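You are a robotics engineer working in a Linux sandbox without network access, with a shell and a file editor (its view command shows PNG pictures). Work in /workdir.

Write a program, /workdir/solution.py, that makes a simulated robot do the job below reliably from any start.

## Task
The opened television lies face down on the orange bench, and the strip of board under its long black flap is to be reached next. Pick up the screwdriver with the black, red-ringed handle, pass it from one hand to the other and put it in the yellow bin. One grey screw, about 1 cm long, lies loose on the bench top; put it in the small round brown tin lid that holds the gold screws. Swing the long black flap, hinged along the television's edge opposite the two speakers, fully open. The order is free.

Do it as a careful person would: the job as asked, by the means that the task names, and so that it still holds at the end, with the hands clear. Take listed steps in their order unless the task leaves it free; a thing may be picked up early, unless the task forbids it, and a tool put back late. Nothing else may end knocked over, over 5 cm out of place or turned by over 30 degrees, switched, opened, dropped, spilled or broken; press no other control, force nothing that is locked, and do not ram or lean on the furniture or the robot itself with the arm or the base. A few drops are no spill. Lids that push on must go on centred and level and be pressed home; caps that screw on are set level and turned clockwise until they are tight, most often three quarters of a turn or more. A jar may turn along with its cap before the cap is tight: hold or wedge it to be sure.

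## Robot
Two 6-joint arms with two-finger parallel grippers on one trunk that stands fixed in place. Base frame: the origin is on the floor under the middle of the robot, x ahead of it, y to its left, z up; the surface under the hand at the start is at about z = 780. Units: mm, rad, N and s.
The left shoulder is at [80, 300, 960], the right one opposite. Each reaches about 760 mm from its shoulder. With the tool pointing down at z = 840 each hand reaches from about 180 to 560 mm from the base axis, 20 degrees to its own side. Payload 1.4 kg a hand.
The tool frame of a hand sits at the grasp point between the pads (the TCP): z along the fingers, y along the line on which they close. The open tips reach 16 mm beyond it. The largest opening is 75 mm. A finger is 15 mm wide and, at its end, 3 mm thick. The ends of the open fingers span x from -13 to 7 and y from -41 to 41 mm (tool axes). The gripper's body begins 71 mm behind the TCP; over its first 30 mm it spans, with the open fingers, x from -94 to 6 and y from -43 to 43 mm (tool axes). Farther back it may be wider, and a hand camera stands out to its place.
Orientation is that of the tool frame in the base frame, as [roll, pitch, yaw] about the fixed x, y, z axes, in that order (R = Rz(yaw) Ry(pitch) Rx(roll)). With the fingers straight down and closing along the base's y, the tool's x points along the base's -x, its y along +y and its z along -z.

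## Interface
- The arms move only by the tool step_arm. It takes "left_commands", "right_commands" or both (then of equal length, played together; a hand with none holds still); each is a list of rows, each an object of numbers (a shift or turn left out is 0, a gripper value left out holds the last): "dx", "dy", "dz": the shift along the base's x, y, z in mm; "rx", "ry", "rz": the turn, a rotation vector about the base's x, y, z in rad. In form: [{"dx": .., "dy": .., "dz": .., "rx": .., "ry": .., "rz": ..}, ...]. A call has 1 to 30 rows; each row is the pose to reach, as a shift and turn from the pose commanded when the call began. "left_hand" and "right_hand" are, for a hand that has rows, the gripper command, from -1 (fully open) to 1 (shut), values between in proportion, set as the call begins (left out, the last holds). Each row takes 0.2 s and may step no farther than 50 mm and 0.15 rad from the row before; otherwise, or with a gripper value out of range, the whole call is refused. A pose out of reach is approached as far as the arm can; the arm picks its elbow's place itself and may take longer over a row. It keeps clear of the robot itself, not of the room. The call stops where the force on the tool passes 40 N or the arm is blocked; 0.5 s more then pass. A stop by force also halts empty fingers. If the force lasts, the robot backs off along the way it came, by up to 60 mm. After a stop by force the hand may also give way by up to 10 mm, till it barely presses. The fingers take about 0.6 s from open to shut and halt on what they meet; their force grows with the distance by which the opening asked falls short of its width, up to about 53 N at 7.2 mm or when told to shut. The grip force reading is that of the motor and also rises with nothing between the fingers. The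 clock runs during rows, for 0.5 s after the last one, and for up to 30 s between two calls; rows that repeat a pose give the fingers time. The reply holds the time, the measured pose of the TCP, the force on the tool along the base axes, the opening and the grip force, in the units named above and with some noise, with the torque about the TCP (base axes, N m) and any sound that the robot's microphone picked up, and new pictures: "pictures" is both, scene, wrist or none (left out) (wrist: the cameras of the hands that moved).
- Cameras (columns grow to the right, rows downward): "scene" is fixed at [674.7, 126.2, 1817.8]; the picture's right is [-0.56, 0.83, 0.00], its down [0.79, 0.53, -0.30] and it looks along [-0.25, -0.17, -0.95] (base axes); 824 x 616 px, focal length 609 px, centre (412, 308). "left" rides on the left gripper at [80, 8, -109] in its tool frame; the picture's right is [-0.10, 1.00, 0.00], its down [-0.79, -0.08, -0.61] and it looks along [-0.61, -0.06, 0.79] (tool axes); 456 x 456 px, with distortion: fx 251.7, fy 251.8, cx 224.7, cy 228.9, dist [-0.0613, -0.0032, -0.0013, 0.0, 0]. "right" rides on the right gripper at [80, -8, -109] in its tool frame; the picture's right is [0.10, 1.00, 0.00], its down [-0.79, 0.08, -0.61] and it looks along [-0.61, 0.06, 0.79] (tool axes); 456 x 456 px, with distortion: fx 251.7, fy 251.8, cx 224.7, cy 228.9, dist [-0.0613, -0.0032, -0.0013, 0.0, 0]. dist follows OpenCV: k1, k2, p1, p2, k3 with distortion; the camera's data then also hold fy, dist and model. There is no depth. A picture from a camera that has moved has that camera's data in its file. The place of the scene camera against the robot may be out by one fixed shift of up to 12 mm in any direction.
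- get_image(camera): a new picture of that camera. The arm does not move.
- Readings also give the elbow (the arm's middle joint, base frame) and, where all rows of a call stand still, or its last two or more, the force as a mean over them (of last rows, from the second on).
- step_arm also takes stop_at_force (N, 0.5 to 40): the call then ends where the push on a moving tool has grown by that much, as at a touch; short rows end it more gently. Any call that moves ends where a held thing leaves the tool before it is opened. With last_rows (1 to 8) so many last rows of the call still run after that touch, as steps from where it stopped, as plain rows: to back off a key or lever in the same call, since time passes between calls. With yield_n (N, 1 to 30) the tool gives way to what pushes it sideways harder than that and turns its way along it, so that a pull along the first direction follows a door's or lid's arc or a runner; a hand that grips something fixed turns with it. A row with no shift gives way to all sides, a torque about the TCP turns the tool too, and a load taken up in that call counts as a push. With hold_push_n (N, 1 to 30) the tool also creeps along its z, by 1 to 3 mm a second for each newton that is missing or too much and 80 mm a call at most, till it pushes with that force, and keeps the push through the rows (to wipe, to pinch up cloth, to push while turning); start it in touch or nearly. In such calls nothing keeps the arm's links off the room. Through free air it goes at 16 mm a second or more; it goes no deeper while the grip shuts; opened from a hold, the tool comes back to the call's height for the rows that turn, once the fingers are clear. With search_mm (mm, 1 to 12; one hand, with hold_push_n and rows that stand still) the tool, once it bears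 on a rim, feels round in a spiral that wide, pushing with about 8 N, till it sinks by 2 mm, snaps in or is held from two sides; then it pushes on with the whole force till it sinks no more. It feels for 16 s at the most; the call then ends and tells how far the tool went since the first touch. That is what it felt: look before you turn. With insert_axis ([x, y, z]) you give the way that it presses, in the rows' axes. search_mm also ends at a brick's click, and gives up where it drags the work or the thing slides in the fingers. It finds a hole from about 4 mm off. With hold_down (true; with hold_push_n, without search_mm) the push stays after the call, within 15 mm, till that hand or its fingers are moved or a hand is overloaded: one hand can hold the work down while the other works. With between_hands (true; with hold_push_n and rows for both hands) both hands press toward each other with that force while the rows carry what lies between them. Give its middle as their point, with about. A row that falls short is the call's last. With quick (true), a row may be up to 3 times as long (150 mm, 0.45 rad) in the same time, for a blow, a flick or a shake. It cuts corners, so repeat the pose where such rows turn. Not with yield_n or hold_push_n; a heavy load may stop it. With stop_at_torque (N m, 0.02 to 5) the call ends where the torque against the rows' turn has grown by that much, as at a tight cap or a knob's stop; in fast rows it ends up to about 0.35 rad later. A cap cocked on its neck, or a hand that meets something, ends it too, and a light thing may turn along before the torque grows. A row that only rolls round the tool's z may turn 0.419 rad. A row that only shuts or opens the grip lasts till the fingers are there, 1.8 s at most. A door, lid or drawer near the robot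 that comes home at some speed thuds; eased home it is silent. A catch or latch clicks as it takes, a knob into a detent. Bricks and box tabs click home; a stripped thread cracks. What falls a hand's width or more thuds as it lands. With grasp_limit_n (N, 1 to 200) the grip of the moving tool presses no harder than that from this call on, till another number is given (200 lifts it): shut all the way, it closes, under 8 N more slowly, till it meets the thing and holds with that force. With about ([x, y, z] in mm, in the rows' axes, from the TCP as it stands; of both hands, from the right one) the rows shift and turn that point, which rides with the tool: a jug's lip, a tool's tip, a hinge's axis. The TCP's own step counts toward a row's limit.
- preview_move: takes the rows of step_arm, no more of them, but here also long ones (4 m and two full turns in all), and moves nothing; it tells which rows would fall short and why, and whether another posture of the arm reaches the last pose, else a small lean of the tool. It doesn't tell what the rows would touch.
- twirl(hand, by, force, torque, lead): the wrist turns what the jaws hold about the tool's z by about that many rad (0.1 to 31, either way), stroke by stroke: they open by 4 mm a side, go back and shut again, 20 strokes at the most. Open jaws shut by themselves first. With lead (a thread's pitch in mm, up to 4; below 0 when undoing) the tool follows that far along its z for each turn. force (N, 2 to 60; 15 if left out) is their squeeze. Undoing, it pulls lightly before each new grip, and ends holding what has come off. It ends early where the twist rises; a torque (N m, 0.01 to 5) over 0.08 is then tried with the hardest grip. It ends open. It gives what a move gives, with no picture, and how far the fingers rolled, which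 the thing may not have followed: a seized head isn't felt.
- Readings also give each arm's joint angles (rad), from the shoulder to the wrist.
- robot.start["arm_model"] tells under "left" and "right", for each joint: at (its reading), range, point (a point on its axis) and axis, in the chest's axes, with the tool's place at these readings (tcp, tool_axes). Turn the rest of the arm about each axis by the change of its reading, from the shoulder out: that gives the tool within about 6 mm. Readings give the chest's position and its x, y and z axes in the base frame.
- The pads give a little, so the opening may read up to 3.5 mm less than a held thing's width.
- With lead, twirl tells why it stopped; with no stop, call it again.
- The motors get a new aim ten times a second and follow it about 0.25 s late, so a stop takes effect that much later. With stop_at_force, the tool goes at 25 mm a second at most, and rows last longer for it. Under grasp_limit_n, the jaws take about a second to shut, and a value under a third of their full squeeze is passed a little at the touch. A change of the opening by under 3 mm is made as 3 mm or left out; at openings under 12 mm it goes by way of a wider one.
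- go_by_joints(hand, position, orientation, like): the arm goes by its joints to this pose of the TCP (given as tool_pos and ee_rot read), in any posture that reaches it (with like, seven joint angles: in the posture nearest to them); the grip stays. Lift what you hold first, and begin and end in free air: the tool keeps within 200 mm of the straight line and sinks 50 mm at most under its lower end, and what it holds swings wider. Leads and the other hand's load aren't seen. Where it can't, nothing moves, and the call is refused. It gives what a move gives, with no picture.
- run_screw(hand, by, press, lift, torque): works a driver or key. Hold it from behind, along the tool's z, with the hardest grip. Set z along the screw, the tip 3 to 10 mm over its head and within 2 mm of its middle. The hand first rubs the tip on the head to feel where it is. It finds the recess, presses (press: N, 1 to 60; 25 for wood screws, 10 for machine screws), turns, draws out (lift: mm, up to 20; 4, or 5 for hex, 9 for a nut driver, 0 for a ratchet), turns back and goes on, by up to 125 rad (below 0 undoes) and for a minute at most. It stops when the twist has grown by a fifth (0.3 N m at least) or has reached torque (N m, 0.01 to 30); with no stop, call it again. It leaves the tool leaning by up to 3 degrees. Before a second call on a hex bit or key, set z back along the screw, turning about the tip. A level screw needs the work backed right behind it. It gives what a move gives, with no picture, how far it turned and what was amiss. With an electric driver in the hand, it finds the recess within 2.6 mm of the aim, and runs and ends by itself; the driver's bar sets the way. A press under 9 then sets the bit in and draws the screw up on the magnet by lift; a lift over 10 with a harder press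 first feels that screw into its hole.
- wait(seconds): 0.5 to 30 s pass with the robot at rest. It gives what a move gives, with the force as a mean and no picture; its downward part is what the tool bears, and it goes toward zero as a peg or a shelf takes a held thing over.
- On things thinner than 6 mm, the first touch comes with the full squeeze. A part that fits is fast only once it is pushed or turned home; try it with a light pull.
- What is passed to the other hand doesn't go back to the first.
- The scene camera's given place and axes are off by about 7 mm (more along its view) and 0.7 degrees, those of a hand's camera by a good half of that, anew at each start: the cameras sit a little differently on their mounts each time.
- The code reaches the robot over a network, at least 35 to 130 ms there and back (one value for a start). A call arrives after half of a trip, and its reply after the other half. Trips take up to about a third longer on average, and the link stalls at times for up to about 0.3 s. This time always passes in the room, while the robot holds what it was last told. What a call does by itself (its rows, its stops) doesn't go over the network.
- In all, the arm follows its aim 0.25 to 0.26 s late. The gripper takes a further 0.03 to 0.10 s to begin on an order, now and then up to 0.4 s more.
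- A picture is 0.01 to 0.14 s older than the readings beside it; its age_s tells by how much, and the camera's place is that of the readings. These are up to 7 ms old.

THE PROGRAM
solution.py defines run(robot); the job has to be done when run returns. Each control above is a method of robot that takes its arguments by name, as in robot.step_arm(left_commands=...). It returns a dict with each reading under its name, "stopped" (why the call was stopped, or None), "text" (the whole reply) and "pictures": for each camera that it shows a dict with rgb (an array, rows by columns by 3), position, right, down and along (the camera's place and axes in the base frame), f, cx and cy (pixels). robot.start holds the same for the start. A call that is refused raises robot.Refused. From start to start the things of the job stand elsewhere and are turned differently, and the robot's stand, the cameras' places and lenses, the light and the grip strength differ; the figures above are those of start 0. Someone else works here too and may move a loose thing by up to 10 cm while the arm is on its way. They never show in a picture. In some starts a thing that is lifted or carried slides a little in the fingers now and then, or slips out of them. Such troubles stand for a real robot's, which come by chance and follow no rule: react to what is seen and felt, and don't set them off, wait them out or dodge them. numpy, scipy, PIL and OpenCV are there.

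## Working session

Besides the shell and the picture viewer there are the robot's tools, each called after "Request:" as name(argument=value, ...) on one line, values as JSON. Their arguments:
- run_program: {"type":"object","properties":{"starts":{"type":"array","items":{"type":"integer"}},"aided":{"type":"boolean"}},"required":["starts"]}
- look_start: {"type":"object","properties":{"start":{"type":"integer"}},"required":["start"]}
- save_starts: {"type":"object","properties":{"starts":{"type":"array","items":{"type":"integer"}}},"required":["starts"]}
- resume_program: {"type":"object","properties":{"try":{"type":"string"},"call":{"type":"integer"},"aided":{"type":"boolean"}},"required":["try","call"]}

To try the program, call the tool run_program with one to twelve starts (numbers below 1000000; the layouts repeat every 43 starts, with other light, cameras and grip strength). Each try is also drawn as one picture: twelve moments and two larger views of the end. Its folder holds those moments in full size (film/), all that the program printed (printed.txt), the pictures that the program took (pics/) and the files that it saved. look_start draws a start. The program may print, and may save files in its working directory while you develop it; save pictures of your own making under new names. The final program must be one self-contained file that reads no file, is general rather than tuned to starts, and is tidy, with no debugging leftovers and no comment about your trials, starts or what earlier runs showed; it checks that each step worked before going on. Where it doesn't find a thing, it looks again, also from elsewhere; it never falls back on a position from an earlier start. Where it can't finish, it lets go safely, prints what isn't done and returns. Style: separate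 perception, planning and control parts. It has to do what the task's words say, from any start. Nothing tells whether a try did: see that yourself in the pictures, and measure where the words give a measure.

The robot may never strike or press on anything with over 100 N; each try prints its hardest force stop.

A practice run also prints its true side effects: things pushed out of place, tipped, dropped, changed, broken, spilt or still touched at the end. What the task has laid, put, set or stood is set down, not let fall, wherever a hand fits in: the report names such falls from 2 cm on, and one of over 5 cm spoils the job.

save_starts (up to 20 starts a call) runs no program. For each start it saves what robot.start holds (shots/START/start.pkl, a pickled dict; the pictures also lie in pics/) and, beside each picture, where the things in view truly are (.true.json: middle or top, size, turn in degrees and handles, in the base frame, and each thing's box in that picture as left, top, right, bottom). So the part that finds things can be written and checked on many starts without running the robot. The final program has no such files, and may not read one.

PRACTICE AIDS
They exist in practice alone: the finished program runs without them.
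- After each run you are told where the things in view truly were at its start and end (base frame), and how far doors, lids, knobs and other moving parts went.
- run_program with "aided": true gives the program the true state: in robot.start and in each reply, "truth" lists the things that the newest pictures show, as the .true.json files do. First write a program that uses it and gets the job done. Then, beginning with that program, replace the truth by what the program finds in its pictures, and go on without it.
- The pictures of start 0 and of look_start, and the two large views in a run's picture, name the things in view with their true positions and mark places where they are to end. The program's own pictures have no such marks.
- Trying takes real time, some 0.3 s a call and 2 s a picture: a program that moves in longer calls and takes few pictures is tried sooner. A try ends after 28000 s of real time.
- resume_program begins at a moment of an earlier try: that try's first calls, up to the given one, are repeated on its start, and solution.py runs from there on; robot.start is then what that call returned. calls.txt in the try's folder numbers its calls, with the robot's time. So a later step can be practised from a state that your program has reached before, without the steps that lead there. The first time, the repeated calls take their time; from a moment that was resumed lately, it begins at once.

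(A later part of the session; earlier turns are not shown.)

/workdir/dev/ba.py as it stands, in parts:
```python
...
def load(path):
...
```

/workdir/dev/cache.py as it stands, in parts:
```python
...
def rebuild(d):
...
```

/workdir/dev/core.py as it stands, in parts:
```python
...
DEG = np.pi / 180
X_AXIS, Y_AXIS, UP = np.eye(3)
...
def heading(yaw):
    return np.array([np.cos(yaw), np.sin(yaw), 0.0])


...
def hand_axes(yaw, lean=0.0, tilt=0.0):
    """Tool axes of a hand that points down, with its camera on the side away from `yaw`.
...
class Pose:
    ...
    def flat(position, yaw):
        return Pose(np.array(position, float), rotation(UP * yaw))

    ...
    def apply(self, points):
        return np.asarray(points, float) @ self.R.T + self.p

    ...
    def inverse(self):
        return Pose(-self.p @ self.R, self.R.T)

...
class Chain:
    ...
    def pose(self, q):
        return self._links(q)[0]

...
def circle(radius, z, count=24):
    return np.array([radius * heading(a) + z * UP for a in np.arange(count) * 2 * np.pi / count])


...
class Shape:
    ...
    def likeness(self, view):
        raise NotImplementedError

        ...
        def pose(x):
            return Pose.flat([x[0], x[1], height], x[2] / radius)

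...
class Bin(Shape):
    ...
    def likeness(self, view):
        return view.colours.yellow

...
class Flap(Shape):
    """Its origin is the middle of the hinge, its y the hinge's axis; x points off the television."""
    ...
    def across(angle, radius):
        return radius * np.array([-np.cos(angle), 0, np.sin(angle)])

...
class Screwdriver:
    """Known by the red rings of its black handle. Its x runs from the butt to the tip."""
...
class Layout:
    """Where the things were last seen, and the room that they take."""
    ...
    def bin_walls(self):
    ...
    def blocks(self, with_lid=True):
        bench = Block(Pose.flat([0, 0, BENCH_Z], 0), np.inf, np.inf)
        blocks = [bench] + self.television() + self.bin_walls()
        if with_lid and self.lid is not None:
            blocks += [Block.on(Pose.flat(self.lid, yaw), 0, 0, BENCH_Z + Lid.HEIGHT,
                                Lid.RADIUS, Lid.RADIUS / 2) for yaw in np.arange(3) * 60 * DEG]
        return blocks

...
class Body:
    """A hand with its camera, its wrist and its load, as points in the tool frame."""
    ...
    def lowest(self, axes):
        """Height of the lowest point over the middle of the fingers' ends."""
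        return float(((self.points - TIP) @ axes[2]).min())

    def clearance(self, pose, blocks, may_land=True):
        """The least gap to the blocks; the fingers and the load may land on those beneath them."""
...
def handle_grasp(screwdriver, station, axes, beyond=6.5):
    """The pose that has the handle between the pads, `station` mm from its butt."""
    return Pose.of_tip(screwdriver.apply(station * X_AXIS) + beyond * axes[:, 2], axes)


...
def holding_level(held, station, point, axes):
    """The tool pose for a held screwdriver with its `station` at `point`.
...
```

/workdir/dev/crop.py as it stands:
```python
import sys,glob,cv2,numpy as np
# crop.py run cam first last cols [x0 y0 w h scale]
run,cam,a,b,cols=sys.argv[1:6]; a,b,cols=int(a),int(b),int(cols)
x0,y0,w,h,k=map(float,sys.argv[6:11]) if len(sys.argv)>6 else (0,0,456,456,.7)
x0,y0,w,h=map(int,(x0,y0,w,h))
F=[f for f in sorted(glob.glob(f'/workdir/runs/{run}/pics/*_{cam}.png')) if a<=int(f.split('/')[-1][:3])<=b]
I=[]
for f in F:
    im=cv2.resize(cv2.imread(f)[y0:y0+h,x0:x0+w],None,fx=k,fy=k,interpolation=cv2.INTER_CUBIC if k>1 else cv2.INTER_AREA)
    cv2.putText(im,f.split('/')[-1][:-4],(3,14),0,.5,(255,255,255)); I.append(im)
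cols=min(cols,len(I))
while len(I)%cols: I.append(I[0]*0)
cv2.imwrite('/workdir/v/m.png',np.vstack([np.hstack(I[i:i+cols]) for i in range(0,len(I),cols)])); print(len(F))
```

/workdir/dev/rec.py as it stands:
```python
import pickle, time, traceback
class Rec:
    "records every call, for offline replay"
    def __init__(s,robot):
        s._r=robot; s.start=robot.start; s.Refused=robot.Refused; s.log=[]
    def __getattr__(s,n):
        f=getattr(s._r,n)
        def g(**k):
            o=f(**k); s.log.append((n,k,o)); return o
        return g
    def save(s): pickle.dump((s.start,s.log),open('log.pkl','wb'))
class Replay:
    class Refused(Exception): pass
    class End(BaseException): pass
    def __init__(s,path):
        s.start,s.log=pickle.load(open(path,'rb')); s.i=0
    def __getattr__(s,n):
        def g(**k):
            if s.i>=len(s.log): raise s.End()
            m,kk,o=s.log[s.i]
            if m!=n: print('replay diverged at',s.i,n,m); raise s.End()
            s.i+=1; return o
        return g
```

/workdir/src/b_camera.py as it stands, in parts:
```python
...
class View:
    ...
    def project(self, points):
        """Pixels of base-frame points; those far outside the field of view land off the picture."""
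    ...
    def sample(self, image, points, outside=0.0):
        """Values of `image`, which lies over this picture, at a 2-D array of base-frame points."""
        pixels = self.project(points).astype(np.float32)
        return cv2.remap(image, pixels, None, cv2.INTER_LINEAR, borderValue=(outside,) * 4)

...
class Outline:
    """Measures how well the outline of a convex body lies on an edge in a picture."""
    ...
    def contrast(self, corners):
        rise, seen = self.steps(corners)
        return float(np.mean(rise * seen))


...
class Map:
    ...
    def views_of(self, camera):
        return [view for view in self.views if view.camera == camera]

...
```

Request:
run_program(starts=[2])

```text
start 2: the program ran to its end; ended at 215 s after 131 calls; force stops 0; side effects: none; picture: runs/013_start2/film.png
truly, at the start (base frame, mm): black cross-head screwdriver middle [437.0, 36.0, 807.0], turned -150.0 degrees; salvage bin middle [486.0, -417.0, 817.0], turned 24.0 degrees; spare screw middle [471.0, -111.0, 784.0], turned -147.0 degrees; tin lid middle [534.0, -254.0, 784.0], turned 63.0 degrees; source board cover middle [638.0, 261.0, 808.0], turned to -0.0 degrees (shut 0.0, open 130.0); speaker lead plug middle [396.0, 285.0, 808.0], turned 170.0 degrees; key lead middle [388.0, 296.0, 802.0]; key lead plug middle [434.0, 289.0, 808.0], turned 169.0 degrees; left speaker lead middle [364.0, 312.0, 806.0]; backlight lead plug middle [455.0, 291.0, 808.0], turned 170.0 degrees; tape over the leads middle [445.0, 320.0, 800.0], its own corners [[410.0, 304.0, 799.0], [484.0, 320.0, 799.0], [481.0, 336.0, 799.0], [406.0, 320.0, 799.0]], 100% lying open; board screw middle [387.0, 238.0, 804.0], turned -85.0 degrees; right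 speaker lead middle [377.0, 232.0, 803.0]; tape on the bracket middle [350.0, 242.0, 801.0], its own corners [[338.0, 281.0, 801.0], [345.0, 201.0, 801.0], [363.0, 203.0, 801.0], [355.0, 283.0, 801.0]], 100% lying open; left speaker middle [327.0, 354.0, 813.0], turned -85.0 degrees; television bezel middle [483.0, 252.0, 789.0], turned -85.0 degrees
truly, at the end (base frame, mm): black cross-head screwdriver middle [491.0, -425.0, 790.0], turned 114.0 degrees; salvage bin middle [486.0, -417.0, 817.0], turned 24.0 degrees; tin lid middle [534.0, -254.0, 784.0], turned 63.0 degrees; source board cover middle [672.0, 265.0, 813.0], turned to 130.0 degrees (shut 0.0, open 130.0); left speaker middle [331.0, 356.0, 813.0], turned -85.0 degrees; backlight lead middle [413.0, 418.0, 801.0]; tape on the backlight lead middle [423.0, 451.0, 799.0], its own corners [[392.0, 433.0, 799.0], [460.0, 454.0, 799.0], [455.0, 470.0, 799.0], [387.0, 449.0, 799.0]], 100% lying open; left speaker lead middle [367.0, 313.0, 806.0]; key lead middle [391.0, 298.0, 802.0]; tape over the leads middle [448.0, 322.0, 800.0], its own corners [[413.0, 305.0, 799.0], [487.0, 321.0, 799.0], [484.0, 337.0, 799.0], [409.0, 322.0, 799.0]], 100% lying open; tape on the bracket middle [353.0, 244.0, 801.0], its own corners [[340.0, 283.0, 801.0], [348.0, 203.0, 801.0], [366.0, 205.0, 801.0], [358.0, 284.0, 801.0]], 100% lying open; key and sensor board middle [322.0, 238.0, 795.0], turned -85.0 degrees; right speaker lead middle [380.0, 234.0, 803.0]; television bezel middle [486.0, 253.0, 789.0], turned -85.0 degrees; opened television middle [493.0, 254.0, 801.0], turned -85.0 degrees; main board middle [464.0, 205.0, 812.0], turned 169.0 degrees
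truly, parts that move: source board cover turns from 0 (shut) to 130 (open) degrees: -0 at the start, -0 to 130 on the way, 130 at the end
 (array([-15.3,  -0.5,  13.4]), array([ 53.9,   0.1, -19.6]), (array([1, 2, 3]), array([0.4, 0.4, 0.1]), np.float64(1.2)))
handover [508.8  26.7 854.7] [ 0.3 -0.7 -0.6] [ 0.6  0.6 -0.5]
feel 17.0 [-15.3  -0.5  13.4] (array([-16.6,  -2.2,  13. ]), array([ 54.6,   0.9, -17.5]), (array([0, 1, 2, 3]), array([0.4, 3.6, 1.1, 0.1]), np.float64(4.3)))
  offered [521.8  33.  858.9] (array([-3.4, -2.3, -1.7]), array([-57.2,   2.7,   0.6]), (array([0, 1, 2, 3]), array([0.6, 0.2, 0.6, 0.4]), np.float64(8.5)))
  offered [518.4  30.7 857.2] (array([-0.5, -1.2,  2.2]), array([-57.1,   4.9,  -1. ]), (array([1, 2, 3]), array([2. , 0.5, 0.5]), np.float64(5.0)))
  offered [517.9  29.5 859.4] (array([-0.4,  2.2,  1.1]), array([-57.1,   3.9,  -2.1]), (array([1, 2, 3]), array([0.5, 0.8, 0.2]), np.float64(3.8)))
  in taker [ 1.7 -0.2  8.2]
  openings 17.0 14.0 [-0.6 -0.1  0.8] [-2.9 -2.7  1.4]
feel 14.0 [-58.2  -0.   48.2] (array([-55.4,  -1.4,  46.5]), array([ 46.9,   1.6, -32.9]), (array([0, 1, 2, 3]), array([0.8, 2.3, 1.7, 1. ]), np.float64(5.4)))
release [ 487.9 -418.5  785.7] [ 0.3 -0.5 -0.8] 115.99002487300774 876.7324945867408 8.06696624554651
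feel 13.8 [-55.4  -1.4  46.5] (array([-54. ,  -2.1,  45.4]), array([ 46.7,   1.6, -33.2]), (array([0, 1, 2, 3]), array([0.8, 1.7, 1.9, 0.6]), np.float64(2.2)))
bin [ 487.6 -416.8  780. ] -65.63691615074475 [ 486.1 -417.6  780. ] -64.84929395181268 0.40055044608075574 0.7537152767181396
set down [ 490.6 -422.4  786.2] [ 516.1 -477.8  794.4]
lies [14.8 -0.2  9.6]
flap [655.3 266.2 804. ] -> [651.7 267.1 804. ] 5.965154182960914 0.3678677944596953 0.7083331942558289
level 1.92250834626293 [-54.2   0.4  -4. ]
in [-40.3   0.3   2.6] [-4.3  0.1  0.3]
in [-40.3   0.6   2.9] [-4.3  0.1  0.3]
arc 5 22.9 0.2 [-5.9  0.8  1.7] [-0.5 -0.1 -4.1]
arc 15 22.0 0.2 [ 3.2 -0.8 -2.5] [ 3.1 -0.9 10.2]
arc 22 22.0 -0.3 [-0.3  0.  -2.6] [ 4.2  0.1 12.9]
arc 36 21.8 -0.3 [ 0.  -1.  -2.4] [ 4.3  1.7 13.2]
arc 43 22.3 0.2 [-2.4 -0.1  0.1] [3.5 2.  2.2]
arc 62 24.2 0.4 [-4.3  0.6 -0.1] [ 2.8  1.6 -0.9]
arc 80 24.7 0.4 [-5.5 -0.5  1.1] [ 1.9  1.3 -4. ]
arc 94 22.1 -0.2 [-3.9 -0.3  0.7] [ 1.5  1.5 -4.3]
arc 109 21.0 -0.1 [-5.3 -0.3  0.7] [ 1.4  1.6 -3.3]
arc 124 22.5 0.2 [-5.7 -0.6  0.1] [ 0.7  1.4 -3.6]
arc 132 23.3 0.1 [-6.1 -0.3  1.7] [ 0.   1.3 -4.8]
arc 137 23.4 0.1 [-5.7  0.5  0.9] [ 1.9  1.  -4.2]
arc 147 23.2 -0.1 [-5.3 -0.4  1.2] [ 1.6  1.1 -3.5]
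arc 147 27.9 -0.8 [-5.1  0.2  1.8] [-0.8  1.6 -8.9]
arc 151 31.1 -1.0 [-6.5 -0.4  2.9] [ -2.6   2.5 -12.1]
```

```bash
cd /workdir && head -8 runs/013_start2/printed.txt; python3 - <<'E'
import glob,cv2,numpy as np
F=sorted(glob.glob('/workdir/runs/013_start2/pics/*.png')); F=[f for f in F if 'scene' not in f and int(f.split('/')[-1][:3])>31]
print([f.split('/')[-1] for f in F])
I=[]
for f in F[:20]:
    im=cv2.resize(cv2.imread(f),None,fx=.66,fy=.66,interpolation=cv2.INTER_AREA); cv2.putText(im,f.split('/')[-1][:-4],(3,14),0,.5,(255,0,255)); I.append(im)
while len(I)%5: I.append(I[0]*0)
cv2.imwrite('/workdir/v/m.png',np.vstack([np.hstack(I[i:i+5]) for i in range(0,len(I),5)]))
E
```

```text
layout [655.3 266.2 804. ] [ 487.4 -416.   780. ] [ 535.6 -252.1  781. ] [-0.3  0.1 -0.2  0.5 -0.2  1.4] [-0.1 -0.2  0.2 -0.6 -0.1 -0.7]
sd [493.8  69.8 808.8] -149.97247584993383 grasp [481.9  62.9 802.6] [ 0.3  0.2 -0.9] -149.97247584993383
  seen [493.   69.3 810. ] -149.489212531482 -0.8467196459915466
  seen [494.1  69.6 809.2] -149.35924745141088 -2.1095286550625425
  at [-0.5  0.1 -1.1]
feel 17.0 [-15.8  -0.   14. ] (array([-15.3,  -0.5,  13.4]), array([ 53.9,   0.1, -19.6]), (array([1, 2, 3]), array([0.4, 0.4, 0.1]), np.float64(1.2)))
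handover [508.8  26.7 854.7] [ 0.3 -0.7 -0.6] [ 0.6  0.6 -0.5]
feel 17.0 [-15.3  -0.5  13.4] (array([-16.6,  -2.2,  13. ]), array([ 54.6,   0.9, -17.5]), (array([0, 1, 2, 3]), array([0.4, 3.6, 1.1, 0.1]), np.float64(4.3)))
['034_left.png', '038_left.png', '040_left.png', '046_left.png', '050_left.png', '054_left.png', '059_right.png', '061_right.png', '064_right.png', '066_left.png', '070_right.png', '076_right.png', '077_right.png', '081_right.png', '095_right.png', '099_left.png', '102_left.png', '107_left.png', '118_left.png', '124_left.png', '132_left.png', '152_left.png', '155_left.png']
```

View /workdir/runs/013_start2/film.png

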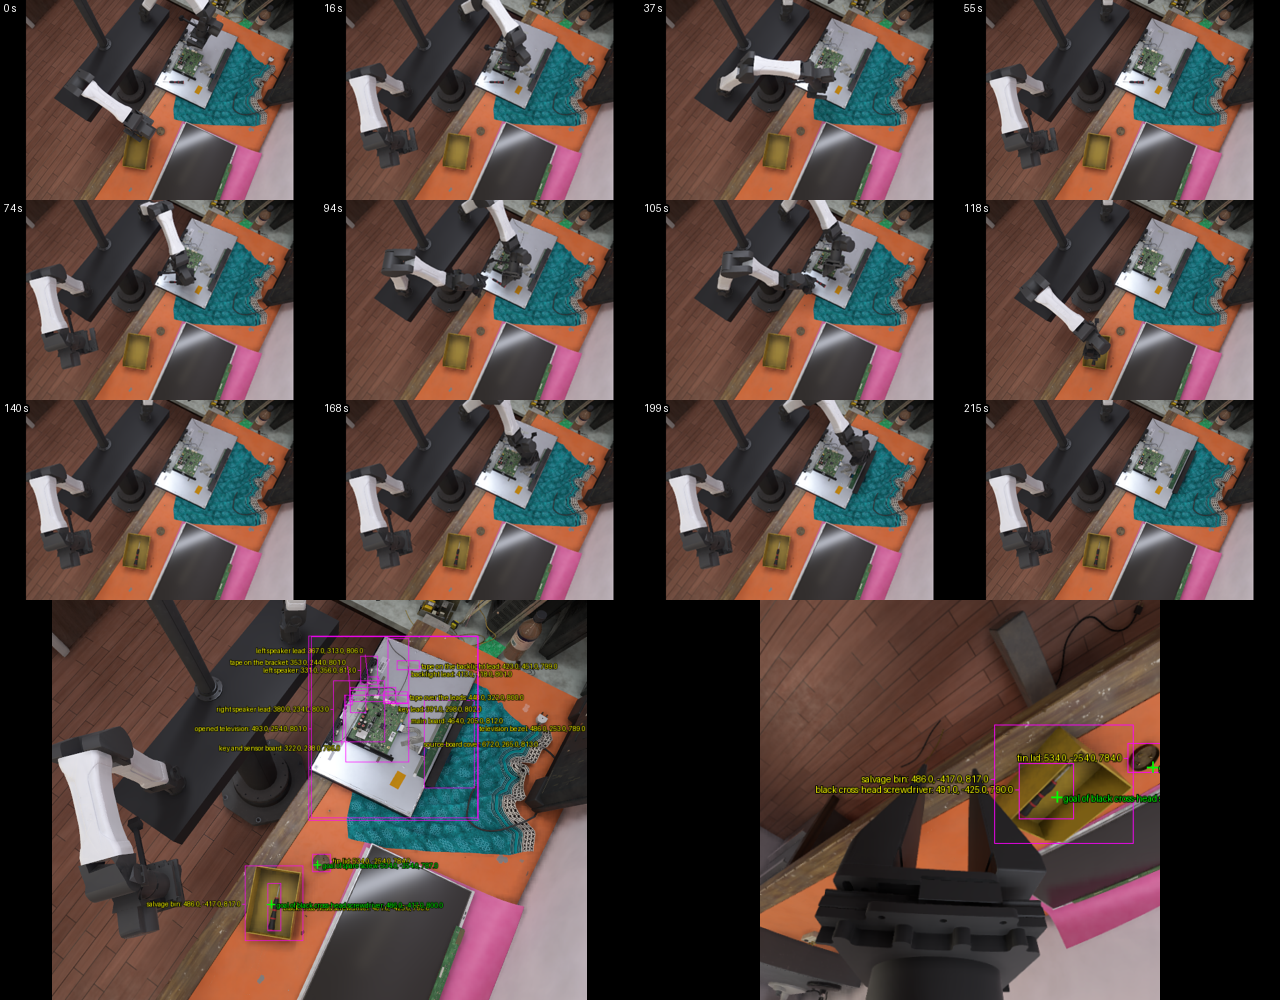

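View /workdir/v/m.png

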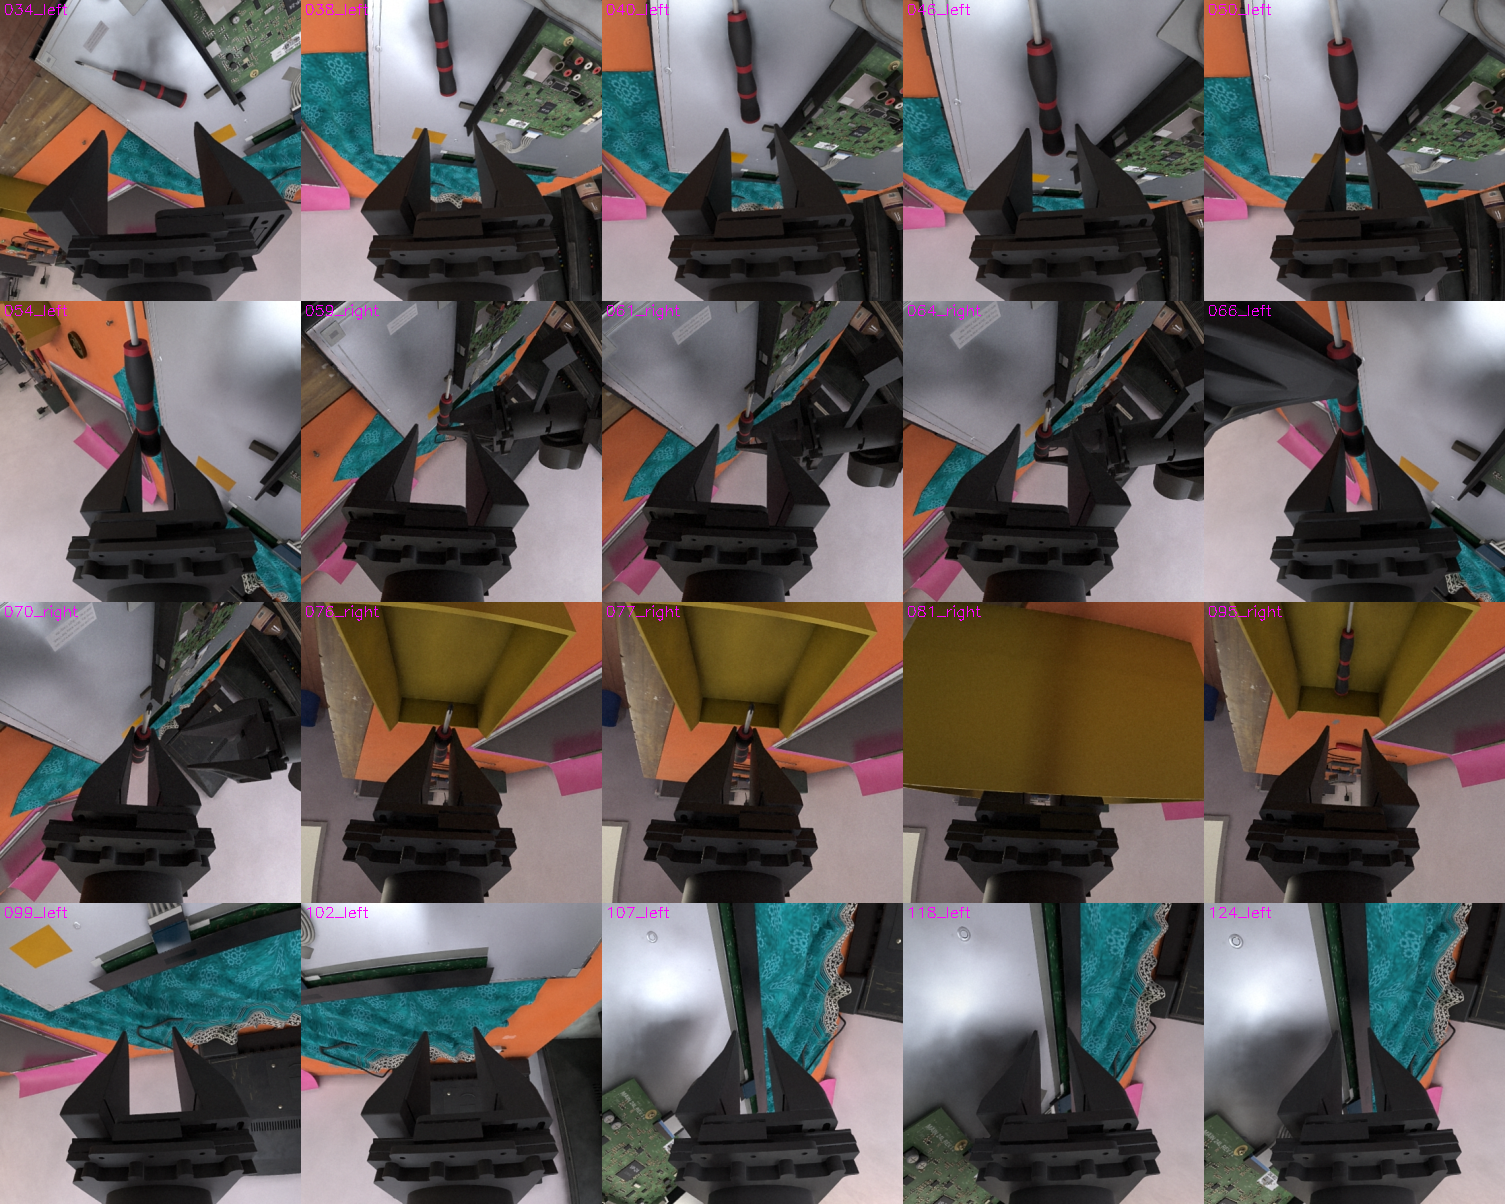

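```bash
cd /workdir && cat > dev/d8.py <<'E'
import sys; sys.path.insert(0,'/workdir/dev')
from core import *
np.set_printoptions(precision=1,suppress=True,linewidth=170)
sd=Screwdriver.pose([0,0,0],[-1,0,0])
for tilt in (50,60):
  for ll in (0,10,20):
    L=handle_grasp(sd,16,hand_axes(0,ll*DEG,-tilt*DEG)); t=cKDTree(L.apply(Body(30).points)); out=[]
    for rl in (0,10,15,20,25,30,40):
        R=handle_grasp(sd,72,hand_axes(0,rl*DEG,tilt*DEG),9); P=Body(40).points; d=t.query(R.apply(P))[0]
        out.append(f'{rl}:{d.min():.0f}@{P[d.argmin()].round().astype(int)}')
    print(tilt,ll,*out)
lay=Layout(); lay.bin=Pose.flat([450,-350,780],0)
for rl in (0,10,15,20,25,30,40):
    R=handle_grasp(sd,72,hand_axes(0,rl*DEG,0),9); held=R.inverse()@sd
    b=Body(28,[held.apply(p) for p in Screwdriver.PIECES])
    print(rl,[round(b.clearance(holding_level(held,64.5,lay.bin.apply([s,0,12.5]),hand_axes(0)),lay.bin_walls()),1) for s in (-12,-6,0,6,12)], round(b.lowest(R.R),1))
lay=Layout(); lay.flap=Pose.flat([654,266,804],5*DEG); sd=Screwdriver.pose([493,68,809],heading(-150*DEG))
for op in (30,38):
  for lean in (0,10,20):
    print(op,lean,[round(Body(op).clearance(handle_grasp(sd,16,hand_axes(30*DEG,lean*DEG,t*DEG),6.5-abs(t)/5),lay.blocks()),1) for t in (-20,-10,0,10,20)])
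E
python3 dev/d8.py
```

```text
50 0 0:9@[-45  33 -22] 10:18@[-45  33 -22] 15:22@[-39  28 -17] 20:26@[-35  30 -13] 25:29@[-35  30 -13] 30:33@[-30  28  -8] 40:38@[-26  20  -3]
50 10 0:7@[-43  27 -20] 10:14@[-39  28 -17] 15:18@[-35  30 -13] 20:21@[-35  30 -13] 25:25@[-35  30 -13] 30:28@[-30  28  -8] 40:33@[-26  26  -3]
50 20 0:3@[-39  28 -17] 10:10@[-39  28 -17] 15:13@[-35  30 -13] 20:16@[-35  30 -13] 25:19@[-35  30 -13] 30:22@[-35  30 -13] 40:27@[-30  28  -8]
60 0 0:16@[-40  20 -18] 10:23@[-35  20 -13] 15:27@[-35  20 -13] 20:29@[-30  20  -8] 25:32@[-30  20  -8] 30:34@[-26  20  -3] 40:38@[-21  20   2]
60 10 0:14@[-40  20 -18] 10:21@[-35  20 -13] 15:25@[-30  28  -8] 20:27@[-30  28  -8] 25:30@[-26  26  -3] 30:32@[-26  26  -3] 40:35@[-16  25   6]
60 20 0:12@[-35  30 -13] 10:18@[-30  28  -8] 15:21@[-30  28  -8] 20:23@[-30  28  -8] 25:25@[-26  26  -3] 30:28@[-26  26  -3] 40:30@[-16  25   6]
0 [np.float64(2.8), np.float64(-3.2), np.float64(-4.9), np.float64(-4.0), np.float64(-4.0)] -0.5
10 [np.float64(6.7), np.float64(11.5), np.float64(7.5), np.float64(5.1), np.float64(2.8)] -1.1
15 [np.float64(6.7), np.float64(11.7), np.float64(11.7), np.float64(11.7), np.float64(6.3)] -1.7
20 [np.float64(6.7), np.float64(10.8), np.float64(10.8), np.float64(10.8), np.float64(6.3)] -2.2
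25 [np.float64(6.6), np.float64(10.2), np.float64(10.2), np.float64(10.2), np.float64(6.4)] -2.7
30 [np.float64(6.6), np.float64(10.2), np.float64(10.2), np.float64(10.2), np.float64(6.4)] -3.2
40 [np.float64(0.8), np.float64(5.3), np.float64(9.9), np.float64(9.9), np.float64(6.4)] -4.2
30 0 [np.float64(0.6), np.float64(4.6), np.float64(9.0), np.float64(15.7), np.float64(21.9)]
30 10 [np.float64(3.9), np.float64(9.2), np.float64(13.7), np.float64(20.0), np.float64(25.6)]
30 20 [np.float64(7.7), np.float64(12.6), np.float64(17.3), np.float64(23.1), np.float64(27.2)]
38 0 [np.float64(-2.9), np.float64(1.3), np.float64(6.1), np.float64(12.7), np.float64(18.8)]
38 10 [np.float64(1.9), np.float64(6.0), np.float64(10.3), np.float64(16.7), np.float64(21.5)]
38 20 [np.float64(3.9), np.float64(9.2), np.float64(14.0), np.float64(18.7), np.float64(24.4)]
```

```bash
cd /workdir && python3 - <<'E'
import json,glob,numpy as np
for s in range(30):
    T=[t for c in ('scene','left','right') for t in json.load(open(f'shots/{s}/pics/000_{c}.true.json'))['things']]
    lid=[t for t in T if t['name']=='tin lid'][0]
    G={tuple(t['centre']):t for t in T if 'screw' in t['name'] and np.linalg.norm(np.array(t['centre'])-lid['centre'])<30}
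    if G: print(s,[(t['name'],np.array(c)-lid['centre'],t['tilt'],t['foot_top_z']) for c,t in G.items()])
E
ls runs/009_start2/pics | grep right | tail -14 | tr '\n' ' '; python3 dev/crop.py 009_start2 right 72 199 4 130 60 200 200 2
```

```text
4 [('spare screw', array([  2., -11.,   2.]), 76, [781.0, 791.0])]
5 [('spare screw', array([ 7., -9.,  2.]), 76, [781.0, 791.0]), ('spare screw', array([-11.,   7.,   2.]), 76, [781.0, 791.0]), ('spare screw', array([ 4., 12.,  2.]), 76, [781.0, 791.0])]
8 [('spare screw', array([-9., -8.,  2.]), 76, [781.0, 791.0]), ('spare screw', array([  6., -12.,   2.]), 76, [781.0, 791.0]), ('spare screw', array([-1., 11.,  2.]), 76, [781.0, 791.0])]
18 [('spare screw', array([-11.,  -7.,   2.]), 76, [781.0, 791.0]), ('spare screw', array([-8.,  9.,  2.]), 76, [781.0, 791.0])]
26 [('spare screw', array([-9.,  7.,  2.]), 76, [781.0, 791.0]), ('spare screw', array([ -2., -12.,   2.]), 76, [781.0, 791.0])]
29 [('spare screw', array([-11.,   1.,   2.]), 76, [781.0, 791.0])]
059_right.json 059_right.png 068_right.json 068_right.png 072_right.json 072_right.png 076_right.json 076_right.png 081_right.json 081_right.png 086_right.json 086_right.png 089_right.json 089_right.png 5
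```

View /workdir/v/m.png

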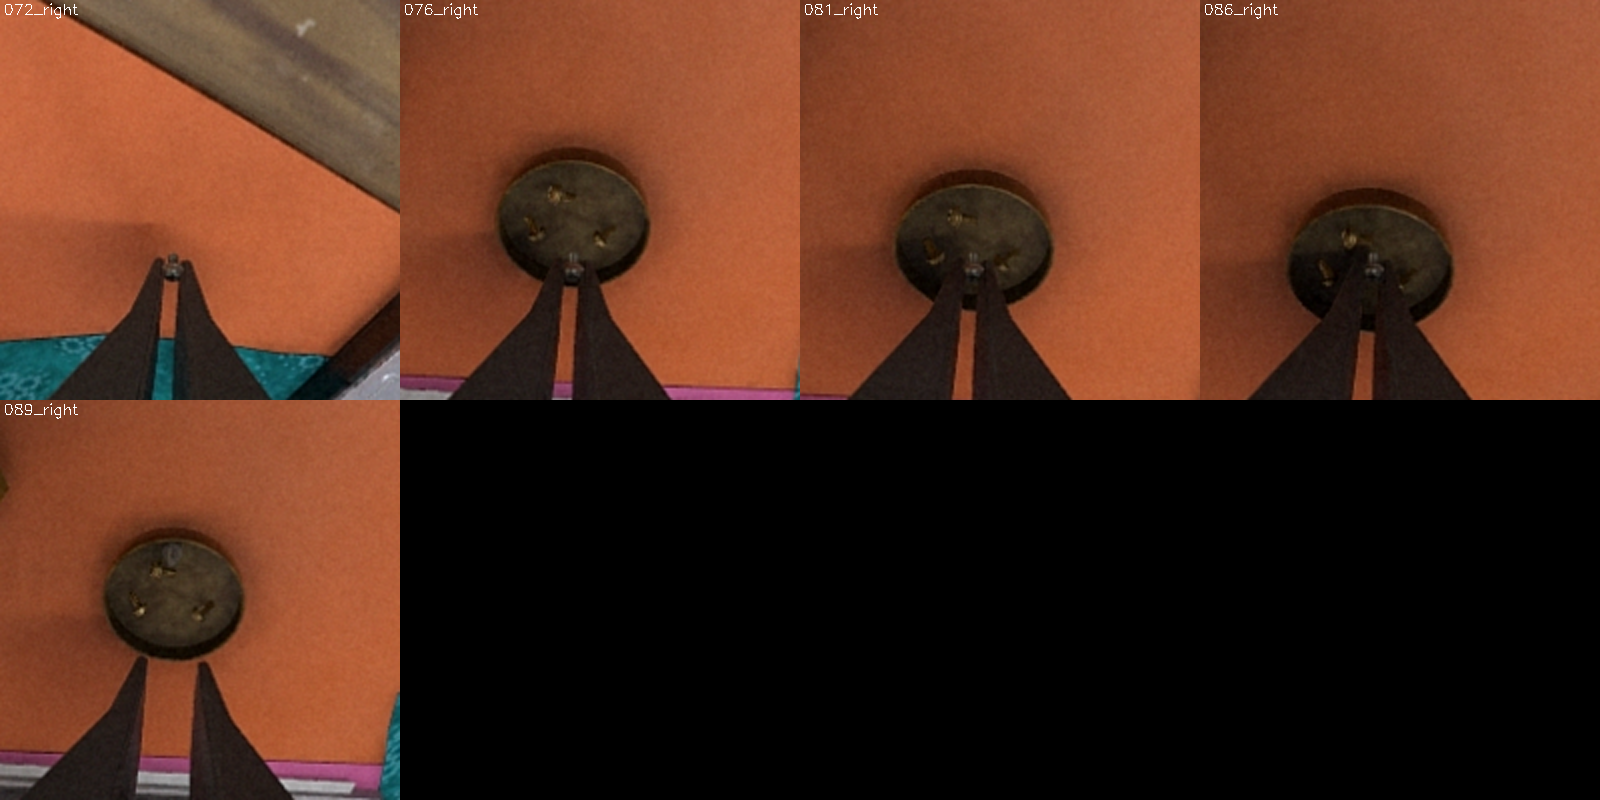

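```bash
cd /workdir && cat > dev/d9.py <<'E'
import sys,pickle; sys.path.insert(0,'/workdir/dev')
from cache import *
rig,T=rebuild('/workdir/runs/013_start2')
V=rig.map.views_of('left'); pickle.dump(rig.map,open('/workdir/dev/map2b.pkl','wb'))
F=Pose.flat([652,267,804],5.5*DEG); I=[]
for name,vs in (('shut',V[-8:-6]),('open',V[-2:])):
    for v in vs:
        o=Outline(v,Flap().likeness(v),v.free,2)
        print(name,[round(o.contrast(F.apply(Flap(a*DEG).corners)),2) for a in (15,40,65,90,115,130,145,160)])
        pts=lambda a:F.apply(np.array([Flap.across(a*DEG,r)+y*Y_AXIS for r in (20,24,28) for y in range(-150,150,5)]))[None]
        print('   teal',[round(float((v.sample(v.colours.teal,pts(a))*v.sample(v.free,pts(a))).sum()/(v.sample(v.free,pts(a)).sum()+1e-6)),2) for a in (15,40,65,90,115,130,145,160)])
        im=v.rgb[:,:,::-1].copy()
        for a,c in ((15,(0,255,0)),(145,(0,0,255))):
            for p in v.project(F.apply(np.array([Flap.across(a*DEG,r)+y*Y_AXIS for r in (0,31) for y in range(-160,161,20)]))): cv2.circle(im,tuple(np.int32(p.round())),1,c,-1)
        I.append(cv2.resize(im[:260],None,fx=1.6,fy=1.6))
cv2.imwrite('/workdir/v/m.png',np.vstack([np.hstack(I[:2]),np.hstack(I[2:])]))
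E
python3 dev/d9.py
```

```text
shut [0.15, 0.05, -0.14, -0.15, -0.16, -0.15, -0.16, -0.15]
   teal [0.0, 0.0, 1.0, 1.0, 1.0, 1.0, 1.0, 1.0]
shut [0.24, 0.01, -0.28, -0.27, -0.28, -0.28, -0.29, -0.29]
   teal [0.0, 0.0, 1.0, 1.0, 1.0, 1.0, 1.0, 1.0]
open [0.0, 0.0, 0.0, 0.0, 0.05, 0.02, 0.05, 0.03]
   teal [0.0, 0.0, 0.08, 0.05, 0.03, 0.0, 0.0, 0.0]
open [0.02, 0.07, 0.0, 0.01, 0.03, 0.02, 0.03, 0.09]
   teal [0.0, 0.0, 0.0, 0.0, 0.0, 0.0, 0.0, 0.0]
```

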